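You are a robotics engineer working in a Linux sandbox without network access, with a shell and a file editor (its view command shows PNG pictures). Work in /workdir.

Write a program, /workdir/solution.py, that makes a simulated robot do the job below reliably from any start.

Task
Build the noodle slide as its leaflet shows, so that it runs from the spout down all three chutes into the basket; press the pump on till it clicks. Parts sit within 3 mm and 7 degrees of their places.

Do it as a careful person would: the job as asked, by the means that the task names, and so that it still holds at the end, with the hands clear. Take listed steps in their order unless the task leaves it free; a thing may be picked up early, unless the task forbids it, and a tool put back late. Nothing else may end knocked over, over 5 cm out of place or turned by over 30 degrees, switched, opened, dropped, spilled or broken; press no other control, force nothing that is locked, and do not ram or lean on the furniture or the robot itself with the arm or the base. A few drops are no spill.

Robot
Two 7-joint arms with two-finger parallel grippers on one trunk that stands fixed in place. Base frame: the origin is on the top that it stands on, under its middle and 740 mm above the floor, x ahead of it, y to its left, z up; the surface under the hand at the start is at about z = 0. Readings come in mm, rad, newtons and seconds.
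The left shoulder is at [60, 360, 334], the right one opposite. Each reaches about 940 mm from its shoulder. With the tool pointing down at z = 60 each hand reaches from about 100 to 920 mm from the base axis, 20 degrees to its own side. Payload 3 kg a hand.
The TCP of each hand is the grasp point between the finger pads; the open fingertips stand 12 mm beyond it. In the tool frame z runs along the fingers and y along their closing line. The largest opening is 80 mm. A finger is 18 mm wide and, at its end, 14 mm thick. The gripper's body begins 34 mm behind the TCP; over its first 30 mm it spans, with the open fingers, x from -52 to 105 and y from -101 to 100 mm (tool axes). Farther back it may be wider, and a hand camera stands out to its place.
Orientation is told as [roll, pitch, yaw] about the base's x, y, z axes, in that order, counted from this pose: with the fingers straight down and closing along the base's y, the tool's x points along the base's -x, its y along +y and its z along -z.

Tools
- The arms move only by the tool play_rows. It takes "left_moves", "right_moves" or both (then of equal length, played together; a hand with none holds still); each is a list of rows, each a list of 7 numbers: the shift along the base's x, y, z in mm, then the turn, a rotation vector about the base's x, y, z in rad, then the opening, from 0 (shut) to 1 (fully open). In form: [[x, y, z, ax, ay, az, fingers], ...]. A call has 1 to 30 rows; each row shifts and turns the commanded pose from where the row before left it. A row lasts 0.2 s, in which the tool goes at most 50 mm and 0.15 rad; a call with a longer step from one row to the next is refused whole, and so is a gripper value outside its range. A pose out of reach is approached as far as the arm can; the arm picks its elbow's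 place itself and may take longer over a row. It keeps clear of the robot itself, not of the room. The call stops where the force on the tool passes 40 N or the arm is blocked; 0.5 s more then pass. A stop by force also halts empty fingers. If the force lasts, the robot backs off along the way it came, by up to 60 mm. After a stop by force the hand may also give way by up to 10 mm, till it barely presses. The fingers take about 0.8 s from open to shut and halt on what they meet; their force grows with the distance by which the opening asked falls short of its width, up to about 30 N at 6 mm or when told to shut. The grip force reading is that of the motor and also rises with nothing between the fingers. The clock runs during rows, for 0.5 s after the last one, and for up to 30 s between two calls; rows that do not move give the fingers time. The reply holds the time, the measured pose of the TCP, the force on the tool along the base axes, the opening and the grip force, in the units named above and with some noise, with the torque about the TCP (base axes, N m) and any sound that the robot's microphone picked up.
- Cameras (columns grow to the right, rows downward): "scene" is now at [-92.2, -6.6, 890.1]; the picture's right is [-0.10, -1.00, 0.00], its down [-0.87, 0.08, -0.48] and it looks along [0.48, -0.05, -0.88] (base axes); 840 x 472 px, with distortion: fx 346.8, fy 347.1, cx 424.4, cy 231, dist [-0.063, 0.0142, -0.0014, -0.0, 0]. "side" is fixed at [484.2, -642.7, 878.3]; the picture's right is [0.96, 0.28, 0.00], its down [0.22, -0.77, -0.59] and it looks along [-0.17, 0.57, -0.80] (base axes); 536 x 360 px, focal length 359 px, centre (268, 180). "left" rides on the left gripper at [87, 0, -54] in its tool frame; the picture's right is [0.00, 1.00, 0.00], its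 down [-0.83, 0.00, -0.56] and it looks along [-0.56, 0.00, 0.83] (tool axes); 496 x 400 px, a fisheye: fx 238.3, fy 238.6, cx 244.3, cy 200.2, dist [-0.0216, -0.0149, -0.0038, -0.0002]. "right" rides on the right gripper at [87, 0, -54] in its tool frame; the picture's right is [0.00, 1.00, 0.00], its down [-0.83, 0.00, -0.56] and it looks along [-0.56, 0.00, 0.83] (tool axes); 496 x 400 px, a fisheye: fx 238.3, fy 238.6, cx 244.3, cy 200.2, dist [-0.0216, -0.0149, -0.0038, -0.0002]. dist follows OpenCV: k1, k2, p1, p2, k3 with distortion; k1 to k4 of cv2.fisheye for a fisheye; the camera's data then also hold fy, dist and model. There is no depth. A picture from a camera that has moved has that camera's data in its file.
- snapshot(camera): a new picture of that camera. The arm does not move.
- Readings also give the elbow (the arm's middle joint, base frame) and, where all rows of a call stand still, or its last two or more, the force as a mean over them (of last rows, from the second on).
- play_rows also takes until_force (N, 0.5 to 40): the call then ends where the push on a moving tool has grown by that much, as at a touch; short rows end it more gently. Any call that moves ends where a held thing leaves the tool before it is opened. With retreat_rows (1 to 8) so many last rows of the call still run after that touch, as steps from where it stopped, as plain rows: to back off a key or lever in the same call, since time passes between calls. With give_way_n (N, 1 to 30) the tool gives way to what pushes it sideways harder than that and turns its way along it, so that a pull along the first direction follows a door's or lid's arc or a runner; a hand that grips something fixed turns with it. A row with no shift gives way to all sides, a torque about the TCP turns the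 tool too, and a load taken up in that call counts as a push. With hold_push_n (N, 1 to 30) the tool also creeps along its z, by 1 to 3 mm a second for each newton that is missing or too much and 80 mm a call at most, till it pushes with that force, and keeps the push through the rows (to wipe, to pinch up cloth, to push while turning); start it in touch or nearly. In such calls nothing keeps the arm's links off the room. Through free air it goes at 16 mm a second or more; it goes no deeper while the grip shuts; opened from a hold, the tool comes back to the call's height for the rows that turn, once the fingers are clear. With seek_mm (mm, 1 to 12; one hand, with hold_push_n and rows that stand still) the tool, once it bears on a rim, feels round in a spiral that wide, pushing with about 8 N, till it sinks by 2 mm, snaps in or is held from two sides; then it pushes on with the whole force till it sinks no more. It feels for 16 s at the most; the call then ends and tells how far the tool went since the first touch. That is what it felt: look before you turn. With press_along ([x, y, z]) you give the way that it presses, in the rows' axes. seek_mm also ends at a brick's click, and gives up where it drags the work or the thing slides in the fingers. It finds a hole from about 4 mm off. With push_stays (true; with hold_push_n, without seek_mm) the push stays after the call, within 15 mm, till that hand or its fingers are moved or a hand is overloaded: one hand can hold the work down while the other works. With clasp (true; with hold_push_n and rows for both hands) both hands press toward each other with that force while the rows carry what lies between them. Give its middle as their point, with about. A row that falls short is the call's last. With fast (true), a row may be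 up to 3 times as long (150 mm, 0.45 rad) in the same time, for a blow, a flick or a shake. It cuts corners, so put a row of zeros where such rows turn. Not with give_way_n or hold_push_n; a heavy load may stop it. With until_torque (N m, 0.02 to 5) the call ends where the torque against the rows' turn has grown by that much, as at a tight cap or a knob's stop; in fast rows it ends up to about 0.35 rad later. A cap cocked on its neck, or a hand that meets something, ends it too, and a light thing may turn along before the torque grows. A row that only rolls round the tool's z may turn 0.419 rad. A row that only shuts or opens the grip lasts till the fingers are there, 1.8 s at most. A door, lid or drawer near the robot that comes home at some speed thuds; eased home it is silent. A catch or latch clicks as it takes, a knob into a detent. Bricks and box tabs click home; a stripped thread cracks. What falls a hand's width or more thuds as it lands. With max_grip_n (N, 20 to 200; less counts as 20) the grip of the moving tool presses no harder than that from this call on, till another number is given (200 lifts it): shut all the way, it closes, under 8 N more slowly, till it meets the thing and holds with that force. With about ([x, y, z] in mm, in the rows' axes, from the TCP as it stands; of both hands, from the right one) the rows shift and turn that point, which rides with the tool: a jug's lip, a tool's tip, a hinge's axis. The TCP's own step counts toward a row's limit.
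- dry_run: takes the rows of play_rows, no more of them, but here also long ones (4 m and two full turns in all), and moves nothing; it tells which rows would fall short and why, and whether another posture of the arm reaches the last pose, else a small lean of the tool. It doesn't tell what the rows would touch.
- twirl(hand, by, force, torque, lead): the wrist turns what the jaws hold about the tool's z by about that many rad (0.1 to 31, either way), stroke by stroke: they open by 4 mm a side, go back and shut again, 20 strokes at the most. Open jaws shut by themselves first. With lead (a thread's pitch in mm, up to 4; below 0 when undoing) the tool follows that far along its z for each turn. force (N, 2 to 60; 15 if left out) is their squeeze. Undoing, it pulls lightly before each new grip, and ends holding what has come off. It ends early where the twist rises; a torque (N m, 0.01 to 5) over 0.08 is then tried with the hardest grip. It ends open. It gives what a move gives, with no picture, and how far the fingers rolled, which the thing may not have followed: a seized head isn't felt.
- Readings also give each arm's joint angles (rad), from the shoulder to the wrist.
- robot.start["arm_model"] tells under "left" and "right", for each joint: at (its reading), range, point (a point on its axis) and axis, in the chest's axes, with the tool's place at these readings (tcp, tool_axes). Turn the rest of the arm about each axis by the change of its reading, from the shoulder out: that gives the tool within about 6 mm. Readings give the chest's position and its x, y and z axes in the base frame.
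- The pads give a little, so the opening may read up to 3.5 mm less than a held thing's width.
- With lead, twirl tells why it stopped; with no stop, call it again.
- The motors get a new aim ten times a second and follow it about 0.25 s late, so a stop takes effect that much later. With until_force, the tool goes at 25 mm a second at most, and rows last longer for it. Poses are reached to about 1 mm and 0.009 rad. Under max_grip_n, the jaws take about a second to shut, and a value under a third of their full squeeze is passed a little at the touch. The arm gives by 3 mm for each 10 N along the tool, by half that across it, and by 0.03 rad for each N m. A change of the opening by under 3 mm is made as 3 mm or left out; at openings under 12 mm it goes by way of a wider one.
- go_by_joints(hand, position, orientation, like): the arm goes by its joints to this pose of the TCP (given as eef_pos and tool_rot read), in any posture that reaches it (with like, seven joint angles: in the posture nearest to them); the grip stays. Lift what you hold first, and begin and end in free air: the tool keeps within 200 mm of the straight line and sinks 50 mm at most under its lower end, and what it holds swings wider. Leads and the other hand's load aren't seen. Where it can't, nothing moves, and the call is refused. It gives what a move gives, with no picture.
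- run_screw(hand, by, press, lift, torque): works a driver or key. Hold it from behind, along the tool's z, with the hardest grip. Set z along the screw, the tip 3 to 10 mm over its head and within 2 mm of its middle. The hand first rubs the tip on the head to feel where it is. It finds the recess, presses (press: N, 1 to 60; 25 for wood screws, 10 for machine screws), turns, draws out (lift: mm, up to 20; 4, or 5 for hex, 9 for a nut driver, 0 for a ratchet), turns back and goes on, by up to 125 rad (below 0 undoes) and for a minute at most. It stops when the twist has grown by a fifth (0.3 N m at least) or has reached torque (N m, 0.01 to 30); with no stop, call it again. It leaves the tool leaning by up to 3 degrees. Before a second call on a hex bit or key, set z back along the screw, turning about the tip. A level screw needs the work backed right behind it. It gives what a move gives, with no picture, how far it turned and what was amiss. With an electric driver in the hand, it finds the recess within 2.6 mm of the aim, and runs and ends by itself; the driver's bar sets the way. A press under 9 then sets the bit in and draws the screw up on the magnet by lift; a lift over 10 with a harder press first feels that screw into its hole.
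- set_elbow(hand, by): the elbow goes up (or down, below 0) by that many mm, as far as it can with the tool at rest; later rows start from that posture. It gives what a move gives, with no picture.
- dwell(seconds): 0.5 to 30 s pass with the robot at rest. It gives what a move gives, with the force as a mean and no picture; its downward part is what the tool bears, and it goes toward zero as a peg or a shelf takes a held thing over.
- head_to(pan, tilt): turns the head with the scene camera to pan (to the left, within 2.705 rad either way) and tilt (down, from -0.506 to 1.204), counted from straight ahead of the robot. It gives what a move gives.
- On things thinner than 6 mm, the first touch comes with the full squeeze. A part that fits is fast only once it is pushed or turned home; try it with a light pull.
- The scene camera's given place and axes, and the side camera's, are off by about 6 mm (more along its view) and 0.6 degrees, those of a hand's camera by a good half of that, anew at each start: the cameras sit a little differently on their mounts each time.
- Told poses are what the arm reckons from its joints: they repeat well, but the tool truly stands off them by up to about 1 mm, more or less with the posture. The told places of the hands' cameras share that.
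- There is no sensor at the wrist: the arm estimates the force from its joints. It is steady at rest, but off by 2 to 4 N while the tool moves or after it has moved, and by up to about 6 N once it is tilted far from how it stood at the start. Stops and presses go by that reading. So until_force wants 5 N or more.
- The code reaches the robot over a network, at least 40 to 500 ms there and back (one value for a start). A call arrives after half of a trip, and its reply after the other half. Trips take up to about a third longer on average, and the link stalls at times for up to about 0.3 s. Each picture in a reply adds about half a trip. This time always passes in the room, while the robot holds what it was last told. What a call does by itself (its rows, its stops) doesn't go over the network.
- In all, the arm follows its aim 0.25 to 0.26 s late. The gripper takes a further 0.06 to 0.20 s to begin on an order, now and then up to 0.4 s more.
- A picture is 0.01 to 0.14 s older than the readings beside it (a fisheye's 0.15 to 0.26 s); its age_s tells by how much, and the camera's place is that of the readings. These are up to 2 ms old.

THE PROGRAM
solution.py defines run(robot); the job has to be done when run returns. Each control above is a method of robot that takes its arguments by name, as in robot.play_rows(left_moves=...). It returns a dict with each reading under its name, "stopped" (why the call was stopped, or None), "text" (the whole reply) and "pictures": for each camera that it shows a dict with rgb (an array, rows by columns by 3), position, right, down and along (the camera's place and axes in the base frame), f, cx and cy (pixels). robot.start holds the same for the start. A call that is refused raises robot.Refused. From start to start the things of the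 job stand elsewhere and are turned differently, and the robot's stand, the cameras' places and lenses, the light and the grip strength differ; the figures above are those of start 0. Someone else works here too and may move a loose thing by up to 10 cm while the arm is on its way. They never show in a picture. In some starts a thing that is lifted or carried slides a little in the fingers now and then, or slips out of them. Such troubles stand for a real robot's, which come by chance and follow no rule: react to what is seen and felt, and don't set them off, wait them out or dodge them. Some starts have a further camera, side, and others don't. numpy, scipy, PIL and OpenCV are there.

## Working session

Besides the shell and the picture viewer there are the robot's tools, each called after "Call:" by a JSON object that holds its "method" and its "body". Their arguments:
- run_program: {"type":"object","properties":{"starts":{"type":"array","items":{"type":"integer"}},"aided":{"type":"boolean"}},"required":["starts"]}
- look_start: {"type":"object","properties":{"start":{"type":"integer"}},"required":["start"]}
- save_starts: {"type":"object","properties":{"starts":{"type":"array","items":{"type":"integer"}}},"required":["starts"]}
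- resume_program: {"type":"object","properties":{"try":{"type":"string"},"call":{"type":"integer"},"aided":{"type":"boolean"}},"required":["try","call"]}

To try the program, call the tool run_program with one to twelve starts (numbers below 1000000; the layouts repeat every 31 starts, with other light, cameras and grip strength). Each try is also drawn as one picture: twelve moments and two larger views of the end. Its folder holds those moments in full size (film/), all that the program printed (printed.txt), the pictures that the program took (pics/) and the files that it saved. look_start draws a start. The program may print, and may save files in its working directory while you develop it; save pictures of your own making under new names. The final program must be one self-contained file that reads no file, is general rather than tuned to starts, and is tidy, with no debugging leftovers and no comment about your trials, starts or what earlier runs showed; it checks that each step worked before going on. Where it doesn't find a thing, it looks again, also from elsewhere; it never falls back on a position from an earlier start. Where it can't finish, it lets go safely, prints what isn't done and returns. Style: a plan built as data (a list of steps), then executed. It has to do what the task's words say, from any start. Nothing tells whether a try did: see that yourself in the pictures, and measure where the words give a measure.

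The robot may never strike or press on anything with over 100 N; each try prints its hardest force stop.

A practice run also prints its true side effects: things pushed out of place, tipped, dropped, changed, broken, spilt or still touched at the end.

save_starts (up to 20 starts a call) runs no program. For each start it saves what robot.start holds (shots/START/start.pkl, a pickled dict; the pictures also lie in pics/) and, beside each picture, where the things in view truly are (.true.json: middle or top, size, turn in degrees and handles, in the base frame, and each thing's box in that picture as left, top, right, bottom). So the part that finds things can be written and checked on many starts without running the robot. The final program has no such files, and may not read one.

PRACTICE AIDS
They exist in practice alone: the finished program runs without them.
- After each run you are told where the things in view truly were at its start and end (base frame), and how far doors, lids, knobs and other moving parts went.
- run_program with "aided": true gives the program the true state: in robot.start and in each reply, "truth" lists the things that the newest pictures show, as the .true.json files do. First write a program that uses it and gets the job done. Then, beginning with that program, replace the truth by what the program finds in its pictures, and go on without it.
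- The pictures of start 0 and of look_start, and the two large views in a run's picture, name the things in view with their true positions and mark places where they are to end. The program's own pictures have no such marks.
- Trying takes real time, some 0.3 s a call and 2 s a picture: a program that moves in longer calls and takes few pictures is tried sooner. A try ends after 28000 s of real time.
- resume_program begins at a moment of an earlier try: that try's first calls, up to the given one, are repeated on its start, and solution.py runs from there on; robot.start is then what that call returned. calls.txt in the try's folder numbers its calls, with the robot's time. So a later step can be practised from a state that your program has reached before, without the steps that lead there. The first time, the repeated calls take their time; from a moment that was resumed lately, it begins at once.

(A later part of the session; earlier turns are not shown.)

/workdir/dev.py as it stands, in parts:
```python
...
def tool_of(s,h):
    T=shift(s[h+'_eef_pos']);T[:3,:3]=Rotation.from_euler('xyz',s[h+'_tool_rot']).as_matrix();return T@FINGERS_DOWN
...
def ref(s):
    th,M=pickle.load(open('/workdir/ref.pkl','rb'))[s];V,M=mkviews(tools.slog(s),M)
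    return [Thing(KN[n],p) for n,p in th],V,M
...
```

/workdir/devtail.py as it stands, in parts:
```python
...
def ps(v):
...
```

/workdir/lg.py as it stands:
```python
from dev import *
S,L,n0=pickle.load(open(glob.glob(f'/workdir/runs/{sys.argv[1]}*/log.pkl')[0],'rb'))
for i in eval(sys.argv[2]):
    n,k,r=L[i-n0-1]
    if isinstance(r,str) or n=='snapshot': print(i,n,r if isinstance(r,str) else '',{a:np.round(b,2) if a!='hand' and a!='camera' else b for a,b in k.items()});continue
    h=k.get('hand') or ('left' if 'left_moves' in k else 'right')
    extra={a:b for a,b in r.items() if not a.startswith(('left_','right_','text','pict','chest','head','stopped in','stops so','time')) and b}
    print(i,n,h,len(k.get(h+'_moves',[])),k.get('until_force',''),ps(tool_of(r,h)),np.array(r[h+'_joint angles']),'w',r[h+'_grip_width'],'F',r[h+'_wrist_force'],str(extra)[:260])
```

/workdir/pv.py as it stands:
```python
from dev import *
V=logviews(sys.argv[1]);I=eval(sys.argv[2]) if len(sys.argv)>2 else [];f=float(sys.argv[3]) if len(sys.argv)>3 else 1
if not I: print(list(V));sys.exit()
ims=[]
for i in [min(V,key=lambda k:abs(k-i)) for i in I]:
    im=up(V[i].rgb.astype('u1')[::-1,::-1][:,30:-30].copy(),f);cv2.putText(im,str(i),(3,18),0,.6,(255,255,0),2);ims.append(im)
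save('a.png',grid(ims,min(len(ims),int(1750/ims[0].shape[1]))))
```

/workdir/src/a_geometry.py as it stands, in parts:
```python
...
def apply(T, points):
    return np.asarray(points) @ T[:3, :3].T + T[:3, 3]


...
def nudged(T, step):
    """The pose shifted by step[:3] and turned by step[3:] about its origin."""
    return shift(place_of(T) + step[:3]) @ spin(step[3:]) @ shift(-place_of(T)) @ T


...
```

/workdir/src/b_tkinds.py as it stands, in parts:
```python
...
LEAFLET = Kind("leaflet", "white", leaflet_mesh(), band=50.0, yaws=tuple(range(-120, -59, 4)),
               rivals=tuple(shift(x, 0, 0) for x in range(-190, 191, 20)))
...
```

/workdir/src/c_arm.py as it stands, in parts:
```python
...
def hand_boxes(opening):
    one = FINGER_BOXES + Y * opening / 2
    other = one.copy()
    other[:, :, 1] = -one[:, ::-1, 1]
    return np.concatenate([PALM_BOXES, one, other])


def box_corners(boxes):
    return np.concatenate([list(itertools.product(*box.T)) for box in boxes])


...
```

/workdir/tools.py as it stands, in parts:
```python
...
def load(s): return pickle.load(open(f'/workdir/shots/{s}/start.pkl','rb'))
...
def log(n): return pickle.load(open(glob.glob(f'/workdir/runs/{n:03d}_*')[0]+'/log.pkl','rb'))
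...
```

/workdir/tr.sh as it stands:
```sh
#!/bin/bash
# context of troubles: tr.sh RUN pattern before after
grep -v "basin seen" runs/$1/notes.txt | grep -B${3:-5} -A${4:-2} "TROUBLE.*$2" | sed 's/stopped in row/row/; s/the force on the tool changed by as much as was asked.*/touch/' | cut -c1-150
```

```bash
cd /workdir && python pv.py 031_start150 "[332,339,343]" 1 ; ls runs/031_start150 runs/031_start150/film | head -40
```

```text
runs/031_start150:
calls.txt
film
film.png
log.pkl
notes.txt
pics
printed.txt
solution.py
states.pkl

runs/031_start150/film:
00_0s.png
01_21s.png
02_61s.png
03_88s.png
04_164s.png
05_208s.png
06_307s.png
07_385s.png
08_535s.png
09_670s.png
10_882s.png
11_957s.png
```

View /workdir/runs/031_start150/film.png

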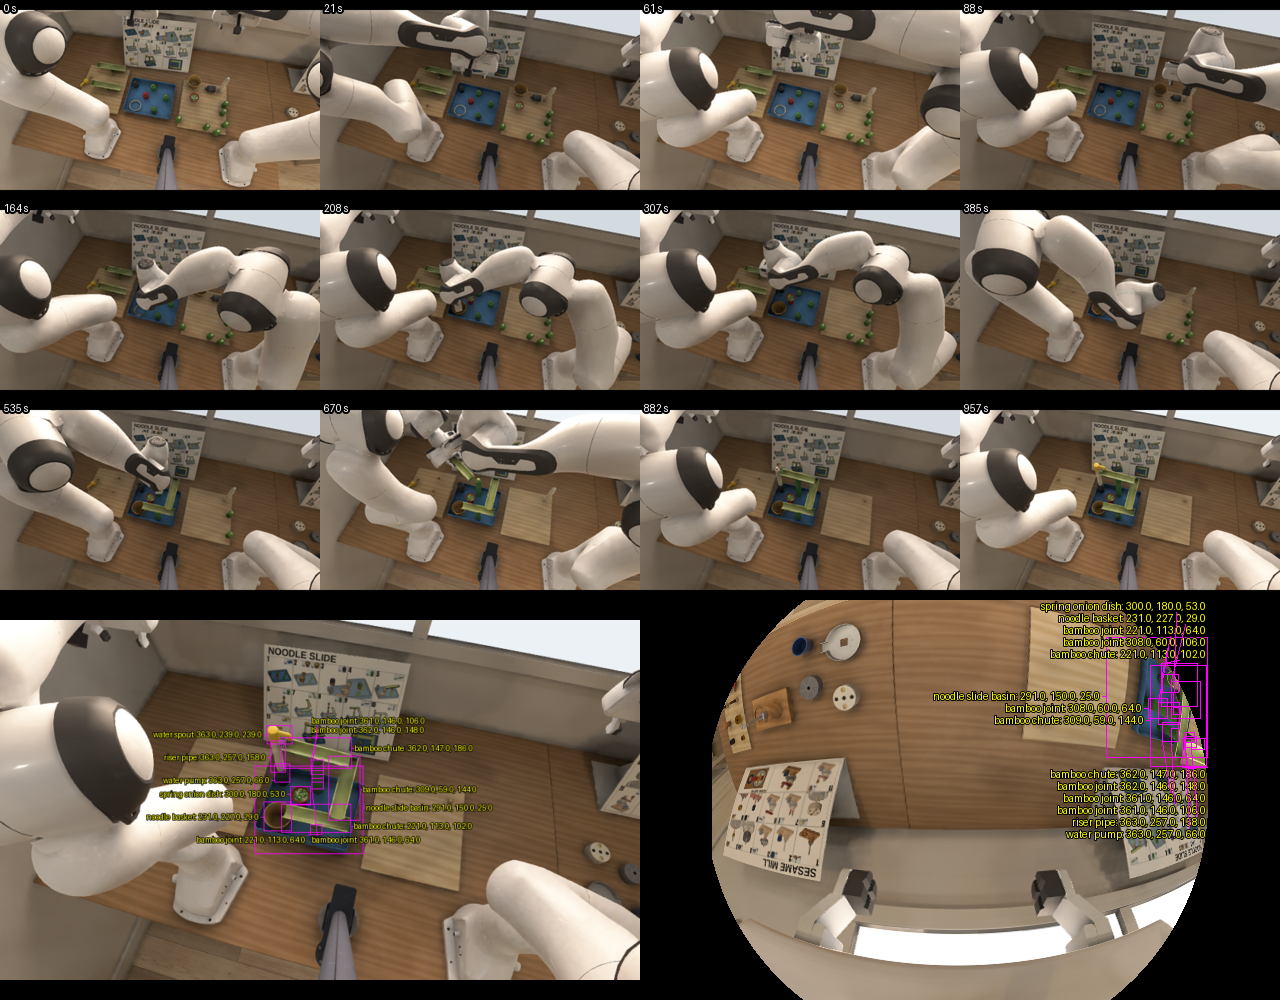

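```bash
cd /workdir && sed -n 1,80p dev.py
```

```text
import glob,time,sys
for f in sorted(glob.glob('/workdir/src/[a-w]_*.py')): exec(compile(open(f).read(),f,'exec'))
exec(open('/workdir/devtail.py').read())
import tools
from tools import save,grid,up,log,load,pickle
np.set_printoptions(precision=2,suppress=True,linewidth=200)
_S=load(0);ARMS={h:Arm(_S,h) for h in('left','right')}
def tool_of(s,h):
    T=shift(s[h+'_eef_pos']);T[:3,:3]=Rotation.from_euler('xyz',s[h+'_tool_rot']).as_matrix();return T@FINGERS_DOWN
class Fake:
    Refused=KeyError
    def __init__(s): s.start=_S
    def snapshot(s,camera): return {'pictures':{camera:s.pic}}
def mkviews(L,mounts=None):
    rig=Rig(Fake());V=[]
    if mounts: rig.mounts=mounts
    for l in L:
        rig.state=l['state'];rig.robot.pic=l['pic'];v=rig.look(l['cam']);v.cam=l['cam'];v.tag=l['tag'];v.tool=rig.tool(v.cam) if v.cam in SIDE else None;V.append(v)
    return V,rig.mounts
def kind_of(name):
    if 'board' in name: return None
    for k in (LEAFLET,BASIN,*PARTS):
        if k.name in name: return k
def mstr(m): return step_between(np.eye(4),m)*[1,1,1,57.3,57.3,57.3]
def ref(s):
    th,M=pickle.load(open('/workdir/ref.pkl','rb'))[s];V,M=mkviews(tools.slog(s),M)
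    return [Thing(KN[n],p) for n,p in th],V,M
class Sim:
    """kinematics only"""
    Refused=KeyError
    def __init__(s,start=None):
        s.start=dict(start or _S);s.q={h:np.array(s.start[h+'_joint angles']) for h in SIDE};s.w={h:80. for h in SIDE};s.stop={h:0 for h in SIDE}
        s.cmd={h:tool_of(s.start,h) for h in SIDE};s.n=0
    def reply(s):
        r={'stopped':None,'text':''};s.n+=1
        for h in SIDE:
            T=ARMS[h].tools(s.q[h])[0];r[h+'_eef_pos']=place_of(T);r[h+'_tool_rot']=Rotation.from_matrix((T@FINGERS_DOWN)[:3,:3]).as_euler('xyz')
            r[h+'_joint angles']=s.q[h];r[h+'_grip_width']=s.w[h];r[h+'_wrist_force']=[0,0,0]
        return r
    def play_rows(s,**k):
        for h in SIDE:
            T=ARMS[h].tools(s.q[h])[0]
            for row in k.get(h+'_moves',[]):
                assert np.linalg.norm(row[:3])<=50 and np.linalg.norm(row[3:6])<=.15,row
                T=nudged(T,np.array(row[:6]));s.q[h]=ARMS[h].solve(s.q[h],T,8)[0][0];s.w[h]=max(row[6]*80,s.stop[h])
        return s.reply()
    def go_by_joints(s,hand,position,orientation,like):
        s.q[hand]=np.array(like);return s.reply()
    def head_to(s,**k): return s.reply()
    def dry_run(s,**k): return {}
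def world(run,robot=None):
    if isinstance(run,int): th,M=pickle.load(open('/workdir/ref.pkl','rb'))[run]
    else: th,M=pickle.load(open(glob.glob(f'/workdir/runs/{run}*/world.pkl')[0],'rb'))
    shop=Shop(Rig(robot or Sim()));T=[Thing(KN[n],p) for n,p in th]
    shop.basin=[t for t in T if t.kind is BASIN][0];shop.loose=[t for t in T if t.kind is not BASIN]
    for c in shop.rig.mounts: shop.rig.mounts[c][:]=M[c]
    shop.floor=FLOOR
    if not robot:
        for h in SIDE: shop.rest(h)
    return shop
class Replay:
    def __init__(s,run):
        s.start,s.log,s.n0=(*pickle.load(open(glob.glob(f'/workdir/runs/{run}*/log.pkl')[0],'rb')),0)[:3];s.n=0;REC[0]=s
    class Refused(Exception): pass
    def __getattr__(s,name):
        def call(**k):
            if s.n>=len(s.log): raise SystemExit('log ends')
            n,kk,r=s.log[s.n];s.n+=1
            if n!=name: raise SystemExit(f'diverged at {s.n}: {name} for {n}')
            if isinstance(r,str): raise s.Refused(r)
            return r
        return call
def logviews(run,mounts=None):
    """call number -> view"""
    R=Replay(run);rig=Rig(Fake());rig.state=dict(R.start);V={};REC[0]=None
    if mounts: rig.mounts=mounts
    for i,(n,k,rep) in enumerate(R.log,1+R.n0):
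        if n=='snapshot':
            rig.robot.pic=rep['pictures'][k['camera']];V[i]=v=rig.look(k['camera']);v.cam=k['camera'];v.state=dict(rig.state);v.age=rig.robot.pic['age_s']
            v.tool=rig.tool(v.cam) if v.cam in SIDE else None
```

```bash
cd /workdir && cat > y1.py <<'E'
import json,glob
for s in range(31):
    f=glob.glob(f'/workdir/shots/{s}/pics/*scene*.true.json')
    if not f: print(s,'none');continue
    d=json.load(open(f[0])); d=d if isinstance(d,list) else d.get('things',d)
    out={}
    for fn in glob.glob(f'/workdir/shots/{s}/pics/*.true.json'):
        d=json.load(open(fn)); d=d if isinstance(d,list) else d.get('things',d)
        for t in d:
            n=t.get('name')
            if 'leaflet' in n and 'noodle' in n or 'riser' in n or 'basin' in n: out[n[-7:]]=(t.get('middle'),t.get('turn', t.get('turned')))
    print(s,out)
E
python y1.py | cut -c1-200
```

```text
0 {'e basin': (None, None), 'er pipe': (None, None)}
1 {'e basin': (None, None), 'er pipe': (None, None), 'leaflet': (None, None)}
2 {'e basin': (None, None), 'er pipe': (None, None)}
3 {'e basin': (None, None), 'er pipe': (None, None), 'leaflet': (None, None)}
4 {'e basin': (None, None), 'er pipe': (None, None), 'leaflet': (None, None)}
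5 {'e basin': (None, None), 'er pipe': (None, None), 'leaflet': (None, None)}
6 {'e basin': (None, None), 'er pipe': (None, None)}
7 {'e basin': (None, None), 'er pipe': (None, None)}
8 {'e basin': (None, None), 'er pipe': (None, None)}
9 {'e basin': (None, None), 'er pipe': (None, None), 'leaflet': (None, None)}
10 {'e basin': (None, None), 'er pipe': (None, None), 'leaflet': (None, None)}
11 {'e basin': (None, None), 'er pipe': (None, None), 'leaflet': (None, None)}
12 {'e basin': (None, None), 'er pipe': (None, None), 'leaflet': (None, None)}
13 {'e basin': (None, None), 'er pipe': (None, None), 'leaflet': (None, None)}
14 {'e basin': (None, None), 'er pipe': (None, None), 'leaflet': (None, None)}
15 {'e basin': (None, None), 'er pipe': (None, None), 'leaflet': (None, None)}
16 {'e basin': (None, None), 'er pipe': (None, None), 'leaflet': (None, None)}
17 {'e basin': (None, None), 'er pipe': (None, None), 'leaflet': (None, None)}
18 {'e basin': (None, None), 'er pipe': (None, None), 'leaflet': (None, None)}
19 {'e basin': (None, None), 'er pipe': (None, None), 'leaflet': (None, None)}
20 {'e basin': (None, None), 'er pipe': (None, None), 'leaflet': (None, None)}
21 {'e basin': (None, None), 'er pipe': (None, None), 'leaflet': (None, None)}
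22 {'e basin': (None, None), 'er pipe': (None, None), 'leaflet': (None, None)}
23 {'e basin': (None, None), 'er pipe': (None, None), 'leaflet': (None, None)}
24 {'e basin': (None, None), 'er pipe': (None, None), 'leaflet': (None, None)}
25 {'e basin': (None, None), 'er pipe': (None, None), 'leaflet': (None, None)}
26 {'e basin': (None, None), 'er pipe': (None, None), 'leaflet': (None, None)}
27 {'e basin': (None, None), 'er pipe': (None, None), 'leaflet': (None, None)}
28 {'e basin': (None, None), 'er pipe': (None, None)}
29 {'e basin': (None, None), 'er pipe': (None, None)}
30 {'e basin': (None, None), 'er pipe': (None, None), 'leaflet': (None, None)}
```

```bash
cd /workdir && export OMP_NUM_THREADS=1 && cat > y1.py <<'E'
from dev import *
R=pickle.load(open('/workdir/ref.pkl','rb'))
for s in sorted(R):
    th,M=R[s]; d={n:p for n,p in th}
    lf=d.get('leaflet'); 
    back=apply(lf,LEAFLET.mesh.corners)[:,0].max() if lf is not None else 0
    print(s,'riser',np.round(d['riser'][:2,3]) if 'riser' in d else None,'basin',np.round(d['basin'][:2,3]),'leaflet',ps(lf) if lf is not None else None,'topx %.0f'%back)
S,L,n0=pickle.load(open('/workdir/runs/031_start150/log.pkl','rb'))
for c in (333,336):
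    n,k,r=L[c-n0-1]; prev=[x for x in L[:c-n0-1] if x[0]!='snapshot'][-1][2]
    T=tool_of(prev,'right')
    for i,row in enumerate(k['right_moves'],1):
        T=nudged(T,np.array(row[:6]))
        P=apply(T,box_corners(hand_boxes(80.)));j=P[:,0].argmax()
        if 5<i<12: print(c,i,ps(T),P[j])
    P=apply(tool_of(r,'right'),box_corners(hand_boxes(80.)));print('after',P[P[:,0].argmax()], r['text'][:600] if c==333 else '')
E
python y1.py | cut -c1-200
```

```text
0 riser [ 465. -405.] basin [367.  -3.] leaflet (666.3 123.8 0.0 y-93.2 t0.0) topx 734
3 riser [ 466. -405.] basin [355. -10.] leaflet (634.4 -23.6 0.0 y-91.9 t0.0) topx 697
5 riser [ 466. -305.] basin [322.  93.] leaflet (650.8 49.1 0.0 y-93.8 t0.0) topx 721
6 riser [ 465. -305.] basin [378. 106.] leaflet (648.2 71.1 0.0 y-88.9 t0.0) topx 708
9 riser [ 465. -255.] basin [339. 152.] leaflet (652.3 220.8 0.0 y-91.6 t0.0) topx 714
11 riser [ 455. -300.] basin [365.  93.] leaflet (661.1 5.2 0.0 y-88.3 t0.0) topx 723
14 riser [ 458. -319.] basin [351.  96.] leaflet (661.5 136.0 0.0 y-87.7 t0.0) topx 726
18 riser [ 464. -106.] basin [387. 281.] leaflet (647.3 263.2 0.0 y-91.2 t0.0) topx 708
21 riser [ 466. -405.] basin [303. -14.] leaflet (640.5 3.7 0.0 y-89.5 t0.0) topx 699
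23 riser [ 464. -225.] basin [342. 194.] leaflet (651.2 174.9 0.0 y-87.5 t0.0) topx 716
24 riser [ 465. -206.] basin [345. 199.] leaflet (639.3 255.2 0.0 y-84.3 t0.0) topx 716
30 riser [ 445. -427.] basin [373. -28.] leaflet (642.6 54.7 0.0 y-82.0 t0.0) topx 727
333 6 (622.5 -181.3 237.5 y152.2 t3.4) [ 726.23 -218.54  289.86]
333 7 (624.8 -173.8 237.4 y158.6 t3.3) [ 732.1  -199.19  289.65]
333 8 (626.8 -166.1 237.4 y165.1 t3.3) [ 736.35 -179.42  289.52]
333 9 (628.9 -158.5 237.3 y171.5 t3.2) [ 739.24 -159.48  289.41]
333 10 (630.7 -150.7 237.3 y177.9 t3.2) [ 740.46 -139.46  289.43]
333 11 (632.6 -143.0 237.3 y-175.7 t3.3) [ 742.57 -149.49  289.61]
after [ 729.49 -203.36  295.63] time: 735.3
left_eef_pos: [379.8, 569.5, 450.0]
left_tool_rot: [-0.002, 0.0, 0.0]
left_wrist_force: [-0.2, -0.1, 0.6]
left_wrist_torque: [-0.08, 0.03, -0.13]
left_grip_width: 53.0
left_gripper_force: 0.1
left_joint angles: [-0.641, -0.562, 0.047, 2.314, 0.026, 1.388, -0.606]
left_elbow: [-17.0, 298.1, 645.0]
right_eef_pos: [624.2, -176.8, 240.0]
right_tool_rot: [-0.012, 0.086, 2.761]
right_wrist_force: [-0.2, 0.1, 0.3]
right_wrist_torque: [0.03, -0.12, -0.08]
right_grip_width: 79.6
right_gripper_force: 0.0
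right_joint angles: [0.435, 0.204, -0.115, 2.075, -0.031, 0.791, -2.417]
right_elbow: [1
336 6 (625.7 -101.4 243.0 y-76.9 t4.2) [ 732.18 -115.68  351.86]
336 7 (625.6 -100.1 240.0 y-83.7 t4.2) [ 730.4  -126.58  348.26]
336 8 (625.6 -98.8 237.0 y-90.4 t4.1) [727.7  -73.23 291.11]
336 9 (625.6 -98.8 237.0 y-90.4 t4.1) [727.7  -73.23 291.11]
336 10 (625.6 -98.8 237.0 y-90.4 t4.1) [727.7  -73.23 291.11]
after [ 723.55 -108.46  297.7 ] 
```

```bash
cd /workdir && ./tr.sh 031_start146 "does not go onto" 34 22 | cut -c1-140 | head -120
```

```text
260 pick right (237.3 254.7 8.0 y-134.2 t0.0) (265.4 283.6 54.8 y45.8 t10.0) 10.00
263    loose seen <0.0 -0.0 -0.2|0.2 0.1 -0.0> 0.48 0.15
263 chute (237.3 254.8 8.0 y-134.2 t0.0) 0.42 6
266    gripped chute 38.60 40.00 <-0.3 0.4 0.4|0.1 -0.0 -0.0> [-0.1 -0.3 1.2] 
268    held seen <0.5 0.2 -0.1|-0.6 -0.2 -0.2> 0.34 1
268 deliver right (402.4 -94.8 166.0 y1.5 t10.2)
270    held seen <0.4 0.0 0.1|0.0 -0.1 -0.0> 0.41 1
273    lowered [0.3 0.2 -0.2 -0.2 0.2 -0.1] [1.4 -0.6 1.1]
276    placed <-0.2 0.1 -0.4|-0.2 0.2 -0.1> 0.46
276 STEP fit joint (third green post) 0
276 pick right (247.7 -412.0 8.1 y173.8 t0.0) (248.8 -412.8 43.0 y-36.2 t45.0) 45.00
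279    loose seen <0.6 0.2 0.8|0.1 -0.4 0.8> 0.35 0.59
279 joint (247.4 -412.0 8.1 y174.7 t0.0) 0.35 6
282    gripped joint 29.20 30.10 <0.4 0.3 0.6|0.3 -0.2 0.2> [0.8 -1.5 -0.5] 
284    held seen <1.8 0.3 -1.1|0.9 -0.7 0.2> 0.33 24
284 deliver right (413.4 -7.3 68.9 y59.8 t45.5)
286    held seen <0.5 0.2 0.1|0.2 1.1 -0.8> 0.27 24
289    stop: row 5 (right hand): touch
289    lowered [-0.7 0.1 14.3 -0.2 -0.0 -0.1] [1.2 -1.1 0.3]
291    held seen <0.2 -0.0 -0.2|0.1 -0.0 0.1> 0.27 24
294    stop: row 4 (right hand): touch
294    lowered [-0.1 0.3 15.1 0.2 -0.0 -0.0] [0.6 -0.9 1.4]
296    held seen <-0.0 -0.0 0.1|-0.5 0.4 0.6> 0.25 24
301    stop: row 4 (right hand): touch
301    lowered [-0.0 -0.1 15.7 -0.3 -0.2 -0.0] [1.2 -1.9 -0.3]
303    held seen <-0.1 -0.1 -0.1|0.6 -0.9 -0.3> 0.27 24
307    stop: row 6 (right hand): touch
307    lowered [0.1 0.0 14.3 -0.0 0.1 0.0] [0.1 -1.9 1.0]
309    held seen <0.1 0.1 0.3|-0.3 1.4 -0.2> 0.25 24
312    stop: row 4 (right hand): touch
312    lowered [0.5 0.1 16.0 0.0 0.2 -0.1] [1.9 -1.0 0.0]
314    held seen <-0.4 -0.1 -0.1|-0.0 -1.3 0.2> 0.27 24
318    stop: row 4 (right hand): touch
318    lowered [0.2 0.3 14.8 -0.1 -0.0 -0.0] [1.1 -0.5 1.4]
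319 TROUBLE the joint does not go onto its peg
319 STEP fit joint (third green post) 0
323    held seen <-2.3 0.0 1.4|0.8 0.5 -1.2> 0.30 24
324    socket 0.31
324 deliver right (413.5 -7.0 71.2 y58.0 t44.2)
326    held seen <2.7 0.1 -1.5|-1.2 0.2 1.8> 0.27 24
329    stop: row 4 (right hand): touch
329    lowered [-0.3 0.2 14.8 -0.2 -0.2 -0.0] [-0.5 -0.7 0.6]
331    held seen <-0.1 -0.0 -0.0|0.2 -0.1 -0.1> 0.25 24
335    stop: row 4 (right hand): touch
335    lowered [0.0 0.1 14.9 0.2 -0.1 -0.0] [-1.3 -2.8 0.5]
337    held seen <-0.0 -0.0 -0.1|0.5 -0.4 -0.4> 0.26 24
343    stop: row 4 (right hand): touch
343    lowered [0.1 0.2 15.0 -0.0 -0.0 -0.1] [1.3 -2.0 0.6]
345    held seen <0.6 0.0 -0.2|0.2 0.7 0.3> 0.24 108
351    stop: row 4 (right hand): touch
351    lowered [0.6 -0.3 15.6 0.1 -0.1 -0.0] [0.4 -0.9 1.1]
353    held seen <-1.4 0.2 0.4|-0.1 -1.1 -1.3> 0.28 24
358    stop: row 4 (right hand): touch
358    lowered [-0.1 0.2 14.8 0.1 -0.1 -0.1] [-0.1 -0.8 1.6]
360    held seen <1.3 0.0 -0.3|0.4 0.9 -0.1> 0.26 24
363    stop: row 4 (right hand): touch
363    lowered [-0.3 -0.0 15.6 -0.2 0.1 0.1] [0.6 -1.3 1.7]
364 TROUBLE the joint does not go onto its peg
364 STEP fit joint (third green post) 0
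368    held seen <-3.2 -0.1 1.5|0.7 -0.2 -0.9> 0.31 24
369    socket 0.32
369 deliver right (413.2 -7.0 71.3 y57.1 t44.2)
371    held seen <2.4 0.1 -1.1|-0.5 0.5 0.2> 0.25 24
376    stop: row 5 (right hand): touch
376    lowered [-0.6 0.2 13.9 -0.1 -0.1 0.1] [1.3 -0.6 0.7]
380    placed <-0.3 -0.2 1.3|0.5 0.2 -0.2> 0.32
383    placed <-0.2 -0.1 2.1|0.2 -0.2 -0.4> 0.34
383 STEP fit joint (third green post) 1
383 effort joint 1
383 pick right (378.5 -460.4 16.2 y-60.4 t90.4) (378.0 -469.9 18.1 y-93.5 t0.4) 90.00
386    loose seen <-2.4 -1.8 1.7|-3.5 -3.9 -1.0> 0.17 4.19
386 TROUBLE the joint is not where it was
399 joint (374.6 -469.0 14.9 y-58.4 t89.6) 0.32 5
399 STEP fit joint (third green post) 1
399 effort joint 1
399 pick right (374.6 -469.0 14.9 y-58.4 t89.6) (374.3 -478.4 17.0 y88.2 t0.4) 90.00
403    loose seen <0.2 0.4 -0.1|0.5 0.4 -0.3> 0.34 0.30
403 joint (374.7 -469.0 14.9 y-58.6 t89.6) 0.32 6
406    gripped joint 28.90 30.10 <-0.6 -0.1 0.4|0.4 -0.1 0.2> [1.5 -1.2 0.0] 
408    held seen <0.4 -0.2 -0.7|0.7 -0.4 0.3> 0.29 24
```

```bash
cd /workdir && grep -v "basin seen" runs/031_start152/notes.txt | sed -n '/STEP fit chute (third/,/STEP fit riser/p' | cut -c1-150 | sed 's/the force on the tool changed by as much as was asked.*/touch/' | head -120
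```

```text
316 STEP fit chute (third green post) 3
316 pick left (194.2 574.4 8.1 y-106.0 t0.0) (194.4 575.3 51.2 y74.0 t25.0) 25.00
321    loose seen <-0.1 0.1 -0.1|-0.8 -0.1 0.8> 0.00 0.49
321 TROUBLE the chute is not where it was
331 chute (224.6 501.8 20.5 y-101.6 t78.8) 0.28 4
331 STEP fit chute (third green post) 3
331 effort chute c2
331 pick left (224.6 501.8 20.5 y-101.6 t78.8) (242.7 496.9 41.6 y60.0 t30.0) 70.72
334    loose seen <0.2 -0.9 0.4|-1.3 0.5 0.6> 0.27 0.51
334 chute (224.6 501.8 20.5 y-101.8 t78.7) 0.30 5
337    gripped chute 28.80 43.63 <-0.2 -0.9 0.2|-0.0 -0.0 -0.2> [1.5 3.8 0.8] 
339 TROUBLE the fingers did not get hold of the chute
350 STEP fit chute (third green post) 3
350 effort chute c2
350 pick left (224.6 501.8 20.5 y-101.8 t78.7) (259.2 505.8 45.0 y66.6 t35.5) 56.63
353    loose seen <-0.1 -0.0 0.0|-0.8 -0.1 0.6> 0.06 0.20
353 TROUBLE the chute is not where it was
364 chute (237.8 493.8 19.4 y-113.7 t77.6) 0.23 4
364 STEP fit chute (third green post) 3
364 effort chute c2
364 pick left (237.8 493.8 19.4 y-113.7 t77.6) (257.9 489.7 38.3 y96.0 t15.0) 70.85
367    loose seen <0.4 -0.9 0.4|-1.5 0.1 0.4> 0.26 0.13
367 chute (237.5 493.7 19.8 y-113.4 t78.8) 0.23 5
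370    gripped chute 28.00 50.16 <0.3 -0.9 -0.3|-0.3 -0.1 0.0> [-0.1 0.8 0.8] 
372 TROUBLE the fingers did not get hold of the chute
387 STEP fit chute (third green post) 3
387 effort chute c2
387 pick left (237.5 493.7 19.8 y-113.4 t78.8) (254.2 485.3 40.8 y48.0 t30.0) 70.61
392    loose seen <0.1 0.1 0.2|-0.6 -0.7 -0.3> 0.04 0.25
392 TROUBLE the chute is not where it was
406 chute (271.9 490.1 21.2 y-93.8 t79.8) 0.25 5
406 STEP fit chute (third green post) 3
406 effort chute c2
406 pick left (271.9 490.1 21.2 y-93.8 t79.8) (290.1 486.6 41.9 y72.0 t30.0) 73.43
411    loose seen <0.1 -1.3 -0.0|-1.3 0.1 0.8> 0.32 0.12
411 chute (271.7 490.1 22.3 y-93.6 t81.1) 0.27 6
414    gripped chute 15.80 42.55 <-0.4 -0.0 -5.4|0.0 -0.1 -0.2> [-0.2 5.3 11.9] 
416 TROUBLE the fingers did not get hold of the chute
428 STEP fit chute (third green post) 3
428 effort chute c2
428 pick left (271.7 490.1 22.3 y-93.6 t81.1) (291.5 498.0 41.7 y84.0 t30.0) 80.62
432    loose seen <0.6 0.3 -0.5|-1.3 0.3 -4.2> 0.07 0.86
432 TROUBLE the chute is not where it was
443 chute (283.2 477.7 20.8 y-92.9 t79.0) 0.17 4
443 STEP fit chute (third green post) 3
443 effort chute c2
443 pick left (283.2 477.7 20.8 y-92.9 t79.0) (301.5 478.0 41.3 y72.0 t30.0) 69.50
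446    loose seen <0.2 -0.1 0.2|5.0 1.1 -0.5> 0.07 0.32
446 TROUBLE the chute is not where it was
459 chute (286.0 477.0 18.3 y-93.1 t60.0) 0.25 4
459 STEP fit chute (third green post) 3
459 effort chute 2
459 pick left (286.0 477.0 18.3 y-93.1 t60.0) (308.8 484.0 50.9 y-95.5 t28.6) 32.44
462    loose seen <-0.3 -0.0 0.3|-0.0 -0.0 -0.3> 0.32 0.27
462 chute (286.1 477.0 18.1 y-93.3 t59.9) 0.27 5
465    gripped chute 4.80 5.36 <0.2 0.2 -0.3|0.1 0.2 -0.1> [2.4 1.1 1.8] 
467    held seen <0.4 0.0 -1.3|0.2 0.1 0.8> 0.29 24
467 deliver left (426.9 171.8 198.4 y-89.3 t32.5)
469    held seen <-0.1 -0.0 -0.1|0.1 0.3 0.0> 0.29 24
473    lowered [0.4 0.0 -0.3 0.2 -0.2 -0.0] [-0.9 3.2 -0.8]
476    placed <-0.2 0.1 -0.0|0.1 0.1 0.2> 0.32
476 STEP fit riser (black post) 1
```

```bash
cd /workdir && cat ov.sh; cat pv.py; python pv.py 031_start152 "[321,324,334,345,353,367]" 0.8; python lg.py 031_start152 "list(range(314,324))" | cut -c1-200
```

```text
#!/bin/bash
# overview of a run's notes
grep -E "STEP|placed|lowered|TROUBLE" runs/$1/notes.txt | awk '/STEP/{printf "\n%s %s %s:",$1,$3,$4;next} /lowered/{printf " L(%s)",$5;next} /placed/{printf " P(%s,%s)",$5,$8;next} {printf " T@%s[%s %s %s %s]",$1,$4,$5,$6,$7}'; echo
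from dev import *
V=logviews(sys.argv[1]);I=eval(sys.argv[2]) if len(sys.argv)>2 else [];f=float(sys.argv[3]) if len(sys.argv)>3 else 1
if not I: print(list(V));sys.exit()
ims=[]
for i in [min(V,key=lambda k:abs(k-i)) for i in I]:
    im=up(V[i].rgb.astype('u1')[::-1,::-1][:,30:-30].copy(),f);cv2.putText(im,str(i),(3,18),0,.6,(255,255,0),2);ims.append(im)
save('a.png',grid(ims,min(len(ims),int(1750/ims[0].shape[1]))))
314 play_rows right 2  (443.7 171.1 155.8 y134.8 t15.1) [ 0.88  0.53  0.02  1.81  0.35  0.81 -1.7 ] w 44.0 F [0.0, 1.0, -0.2] {"right joints allow a turn about the tool's z of": [4.014, -2.618]}
315 play_rows right 9  (456.3 157.5 221.0 y134.8 t15.1) [ 0.85  0.42  0.02  1.79  0.32  0.93 -1.69] w 44.0 F [-1.5, 0.5, 0.7] {"right joints allow a turn about the tool's z of": [4.014, -2.094]}
316 snapshot  {'camera': 'right'}
317 play_rows right 6  (456.5 157.4 399.7 y134.7 t15.1) [ 0.81  0.28  0.04  1.54  0.26  1.32 -1.57] w 44.0 F [-0.4, 1.4, -1.0] {"right joints allow a turn about the tool's z of": [3.665, -2.094]}
318 go_by_joints right 0  (380.2 -450.1 449.7 y-0.3 t0.2) [-0.28 -0.72  0.    2.43  0.    1.44 -0.27] w 44.0 F [0.4, 1.8, -0.7] {}
319 play_rows left 2  (380.7 593.9 450.0 y0.1 t0.0) [-0.62 -0.52 -0.01  2.28 -0.    1.38 -0.63] w 54.1 F [-0.1, 1.3, -0.7] {"left joints allow a turn about the tool's z of": [4.014, -3.84]}
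320 play_rows left 15  (203.2 603.7 114.1 y73.6 t25.1) [-0.89 -0.08 -0.19  2.8   0.09  0.85  0.13] w 54.1 F [0.5, 2.9, 0.1] {"left joints allow a turn about the tool's z of": [3.665, -1.92]}
321 snapshot  {'camera': 'left'}
322 play_rows left 9  (202.6 603.2 401.2 y73.6 t25.0) [-0.93 -0.59 -0.14  2.41  0.03  1.74  0.25] w 54.1 F [2.2, 2.0, -2.4] {"left joints allow a turn about the tool's z of": [5.061, -3.142]}
323 play_rows left 19  (135.6 643.5 237.0 y-30.1 t4.0) [-0.74 -0.82 -0.61  2.95 -0.61  1.   -1.35] w 54.1 F [0.1, 1.8, -1.2] {"left joints allow a turn about the tool's z of": [2.618, -4.712]}
```

View /workdir/tmp/a.png

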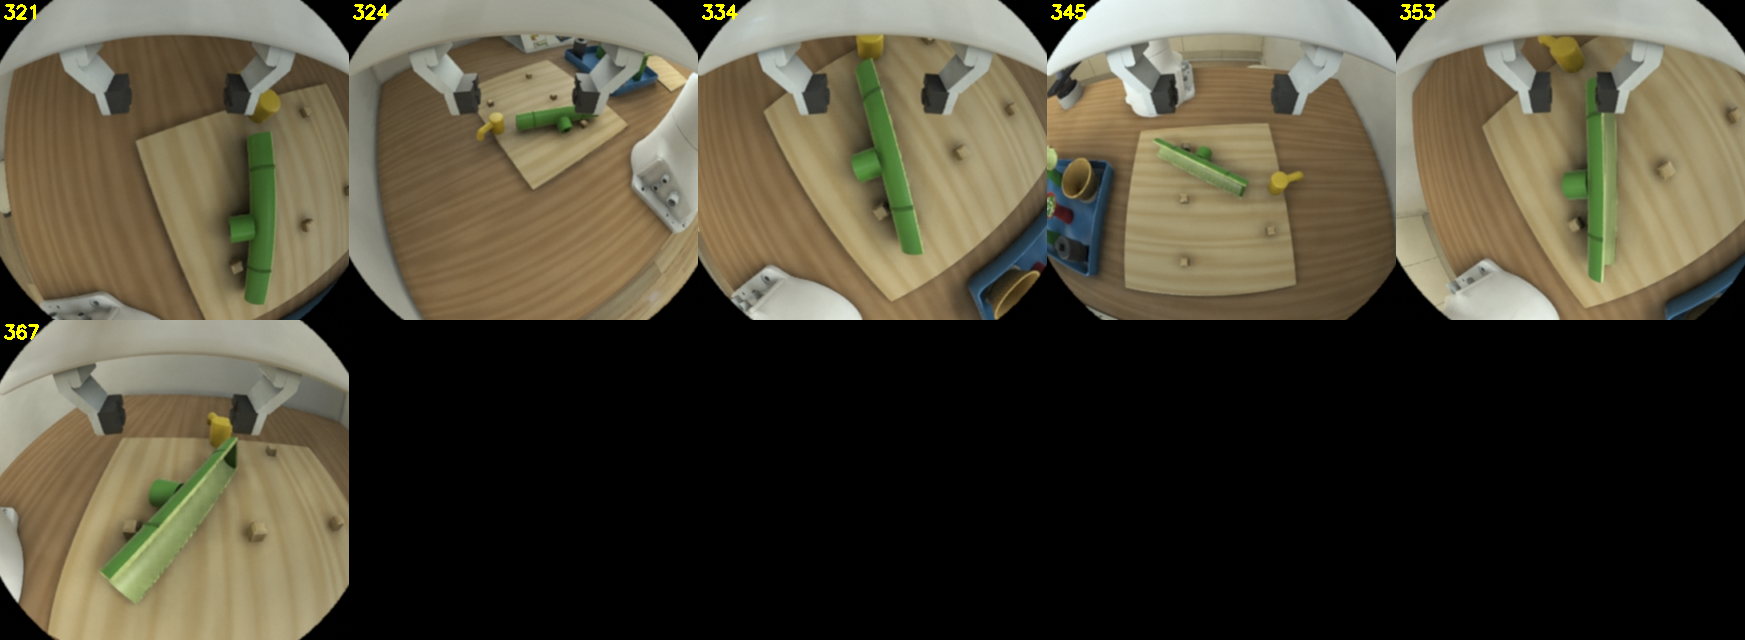

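```bash
cd /workdir && sed -n 80,140p dev.py; cat src/e_fit.py
```

```text
            v.tool=rig.tool(v.cam) if v.cam in SIDE else None
        elif not isinstance(rep,str) and n!='dry_run': rig.state.update(rep)
    return V
def state(run,n=None,sim=False):
    rig=Rig(Sim());shop=restore(rig,run,n)
    if sim:
        for h in SIDE: rig.robot.q[h]=np.array(shop.saved['state'][h+'_joint angles'])
        rig.state.update(rig.robot.reply())
    return shop
def overlay(v,things,f=5,half=60,others=()):
    c=v.pixels(things[0].middle[None])[0].round().astype(int);x0,y0=np.maximum(c-half,0)
    im=up(v.rgb.astype('u1')[y0:y0+2*half,x0:x0+2*half].copy(),f)
    for t,col in zip(things,((255,0,0),(0,255,255),(255,255,255))):
        e=match_edges(v,t,others,2)
        if e is None: continue
        for p in (v.pixels(e.points)-[x0,y0]+.5)*f-.5: cv2.circle(im,tuple(int(round(a)) for a in p),1,col,-1)
    out=np.zeros((2*half*f,2*half*f,3),'u1');out[:im.shape[0],:im.shape[1]]=im
    return out[::-1,::-1].copy()


# ---------------------------------------------------------------------------
# Fitting a shape's edges to pictures
# ---------------------------------------------------------------------------

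CONVINCING = 0.16     # the least likeness at which a thing counts as seen
CERTAIN = 0.24        # and the least at which it needs no second look
STRIKING = 0.30       # and the least at which two pictures are enough
GAMMA = 2.2           # blur is even only in linear light
DEBUG = False  #DEV


@dataclass(eq=False)
class Thing:
    kind: "Kind"
    pose: np.ndarray
    views: list = field(default_factory=list)       # pictures that show it where it now is
    clicked: bool = False

    @property
    def middle(self):
        return apply(self.pose, self.kind.mesh.middle)

    @property
    def skin(self):
        return apply(self.pose, self.kind.mesh.skin)


def hidden_by(things, eye, points):
    """Which points lie behind one of the things."""
    distance = np.linalg.norm(points - eye, axis=1)
    rays = (points - eye) / distance[:, None]
    hidden = np.zeros(len(points), bool)
    for thing in things:
        offset, radius = thing.middle - eye, thing.kind.mesh.radius
        along = rays @ offset
        near = (offset @ offset - along ** 2 < radius ** 2) & (along - radius < distance) & ~hidden
        if near.any():
            depth = thing.kind.mesh.depth(apply(inv(thing.pose), eye), rays[near] @ thing.pose[:3, :3])
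            hidden[near] = depth < distance[near] - 2.0
    return hidden


@dataclass
class Edges:
    """A thing's visible edge samples in one view, and where the picture has edges near them."""
    points: np.ndarray
    across: np.ndarray      # px that a sample moves across its edge for a shift of 1 mm
    length: np.ndarray      # px of edge that it stands for
    offset: np.ndarray      # px to the edge in the picture
    merit: np.ndarray


def match_edges(view, thing, others, reach):
    """Looks up to reach px to both sides of each visible edge sample."""
    mesh, pose, eye = thing.kind.mesh, thing.pose, view.eye
    own_eye = apply(inv(pose), eye)
    facing = np.einsum("nkj,nj->nk", mesh.edge_faces, mesh.edge_points - own_eye) < 0
    outline = facing[:, 0] != facing[:, 1]
    index = np.flatnonzero(outline | (facing[:, 0] & mesh.edge_sharp))
    if thing not in view.pads:
        points = apply(pose, mesh.edge_points[index])
        index = index[view.shows(points, view.pixels(points))]
    stride = len(index) // 600 + 1
    index = index[::stride]
    distance = np.linalg.norm(mesh.edge_points[index] - own_eye, axis=1)
    rays = (mesh.edge_points[index] - own_eye) / distance[:, None]
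    across = np.cross(rays, mesh.edge_spans[index])
    length = np.linalg.norm(across, axis=1) * stride * view.focal[0] / distance
    across = unit(across) * np.sign(np.sum(across * mesh.edge_faces[index].sum(axis=1), axis=1))[:, None]
    points = apply(pose, mesh.edge_points[index])
    keep = (mesh.depth(own_eye, unit(rays + across * 1e-4)) > distance - 1.5) & ~hidden_by(others, eye, points)
    if keep.sum() < 8:
        return None
    index, points, distance, length = index[keep], points[keep], distance[keep], length[keep]
    across = across[keep] @ pose[:3, :3].T
    middle = view.pixels(points)
    stroke = view.pixels(points + across * (distance / view.focal[0])[:, None]) - middle
    steps = np.arange(-round(2 * reach) - 5, round(2 * reach) + 6) / 2
    line = middle[:, None] + stroke[:, None] * steps[:, None]
    rgb, match = sample(view.rgb, line), np.zeros(line.shape[:2])
    for colour in np.unique(mesh.edge_colours[index]):
        own = mesh.edge_colours[index] == colour
        match[own] = view.match(COLOURS[colour], line[own])
    light = rgb ** GAMMA / 255
    slope = np.linalg.norm(light[:, 5:-3] - light[:, 3:-5], axis=2)
    contrast = np.linalg.norm(rgb[:, 5:-3] - rgb[:, 3:-5], axis=2) / (rgb[:, 4:-4].mean(axis=2) + 40)
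    drop = (match[:, :-8] + match[:, 2:-6] - match[:, 6:-2] - match[:, 8:]) / 2
    merit = contrast / (contrast + 0.15) * (0.6 + 0.6 * drop * outline[index, None])
    peak = (slope[:, 1:-1] >= slope[:, :-2]) & (slope[:, 1:-1] > slope[:, 2:])
    merit = merit[:, 1:-1] * peak
    steps = steps[5:-5]
    best = np.argmax(merit * (1 - 0.5 * (steps / reach) ** 2), axis=1)
    row = np.arange(len(best))
    before, at, after = (slope[row, best + k] for k in range(3))
    offset = steps[best] + np.clip(0.25 * (after - before) / (2 * at - before - after + 1e-6), -0.3, 0.3)
    return Edges(points, across * (view.focal[0] / distance)[:, None], length, offset, merit[row, best])


def stiffness(pose, about, sigmas):
    """Weights that tie a pose to a guess: three sigmas in mm, three in degrees, along the axes of about."""
    lever = np.cross(np.eye(3), place_of(about) - place_of(pose))
    rows = np.block([[np.eye(3), -lever], [np.zeros((3, 3)), np.eye(3)]])
    rows = np.kron(np.eye(2), about[:3, :3].T) @ rows
    rows /= (np.array(sigmas) * np.repeat([1, np.pi / 180], 3))[:, None]
    return rows.T @ rows


def fit(things, views, others=(), reaches=(4, 3, 2, 2), ties=None, mounts=()):
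    """Moves the things (and the camera mounts that are given) till their edges meet those in the views.

    ties maps a thing to a pose that is guessed for it and the stiffness of that guess."""
    size = 6 * (len(things) + len(mounts))
    for reach in reaches:
        rows, offsets, weights = [np.zeros((0, size))], [np.zeros(0)], [np.zeros(0)]
        for view, thing in [(v, t) for v in views for t in (*things, *(v.pads if mounts else ()))]:
            edges = match_edges(view, thing, [t for t in (*things, *others) if t is not thing], reach)
            if edges is None:
                continue
            J = np.zeros((len(edges.points), size))
            if thing in things:
                k = things.index(thing)
                J[:, 6 * k:6 * k + 6] = np.hstack([edges.across, np.cross(edges.points - place_of(thing.pose), edges.across)])
            for k, mount in enumerate(mounts, len(things)):
                if mount is view.mount:
                    axes = view.pose[:3, :3]
                    J[:, 6 * k:6 * k + 6] = -np.hstack([edges.across @ axes, np.cross(edges.points - view.eye, edges.across) @ axes])
            rows.append(J)
            offsets.append(edges.offset)
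            weights.append(edges.merit * edges.length / max(1.0, edges.length.sum() / 250))
        J, offset, weight = np.concatenate(rows), np.concatenate(offsets), np.concatenate(weights)
        tied = np.diag(np.resize([0.05] * 3 + [20.0] * 3, size))
        pull = np.zeros(size)
        guesses = [(thing.pose, *(ties or {}).get(thing, (thing.pose, np.zeros((6, 6))))) for thing in things]
        guesses += [(mount, np.eye(4), stiffness(mount, mount, [2, 2, 5, 0.3, 0.3, 0.3])) for mount in mounts]
        for k, (now, guess, stiff) in enumerate(guesses):
            tied[6 * k:6 * k + 6, 6 * k:6 * k + 6] += stiff
            pull[6 * k:6 * k + 6] = stiff @ step_between(now, guess)
        step = np.zeros(size)
        for tolerance in (0.7 * reach, 0.4 * reach, 0.25 * reach):
            w = weight / (1 + ((offset - J @ step) / tolerance) ** 2)
            step = np.linalg.solve(J.T @ (J * w[:, None]) + tied, J.T @ (w * offset) + pull)
        for k, thing in enumerate(things):
            thing.pose = nudged(thing.pose, step[6 * k:6 * k + 6])
        for k, mount in enumerate(mounts, len(things)):
            mount[:] = mount @ nudged(np.eye(4), step[6 * k:6 * k + 6])


def fit_near(kind, guess, views, others, reaches, sigmas, about=None):
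    """A thing of the kind, fitted while tied to a guessed pose by sigmas along the axes of about (or its own)."""
    thing = Thing(kind, guess)
    fit([thing], views, others, reaches, {thing: (guess, stiffness(guess, guess if about is None else about, sigmas))})
    return thing


def edge_support(thing, views, others=()):
    """How well the pictures bear out the thing's edges, from 0 to about 0.7."""
    found = [e for e in (match_edges(v, thing, others, 2) for v in views) if e is not None]
    if not found:
        return 0.0
    return (sum(np.sum(e.length * e.merit / (1 + (e.offset / 0.7) ** 2)) for e in found)
            / sum(e.length.sum() for e in found))
```

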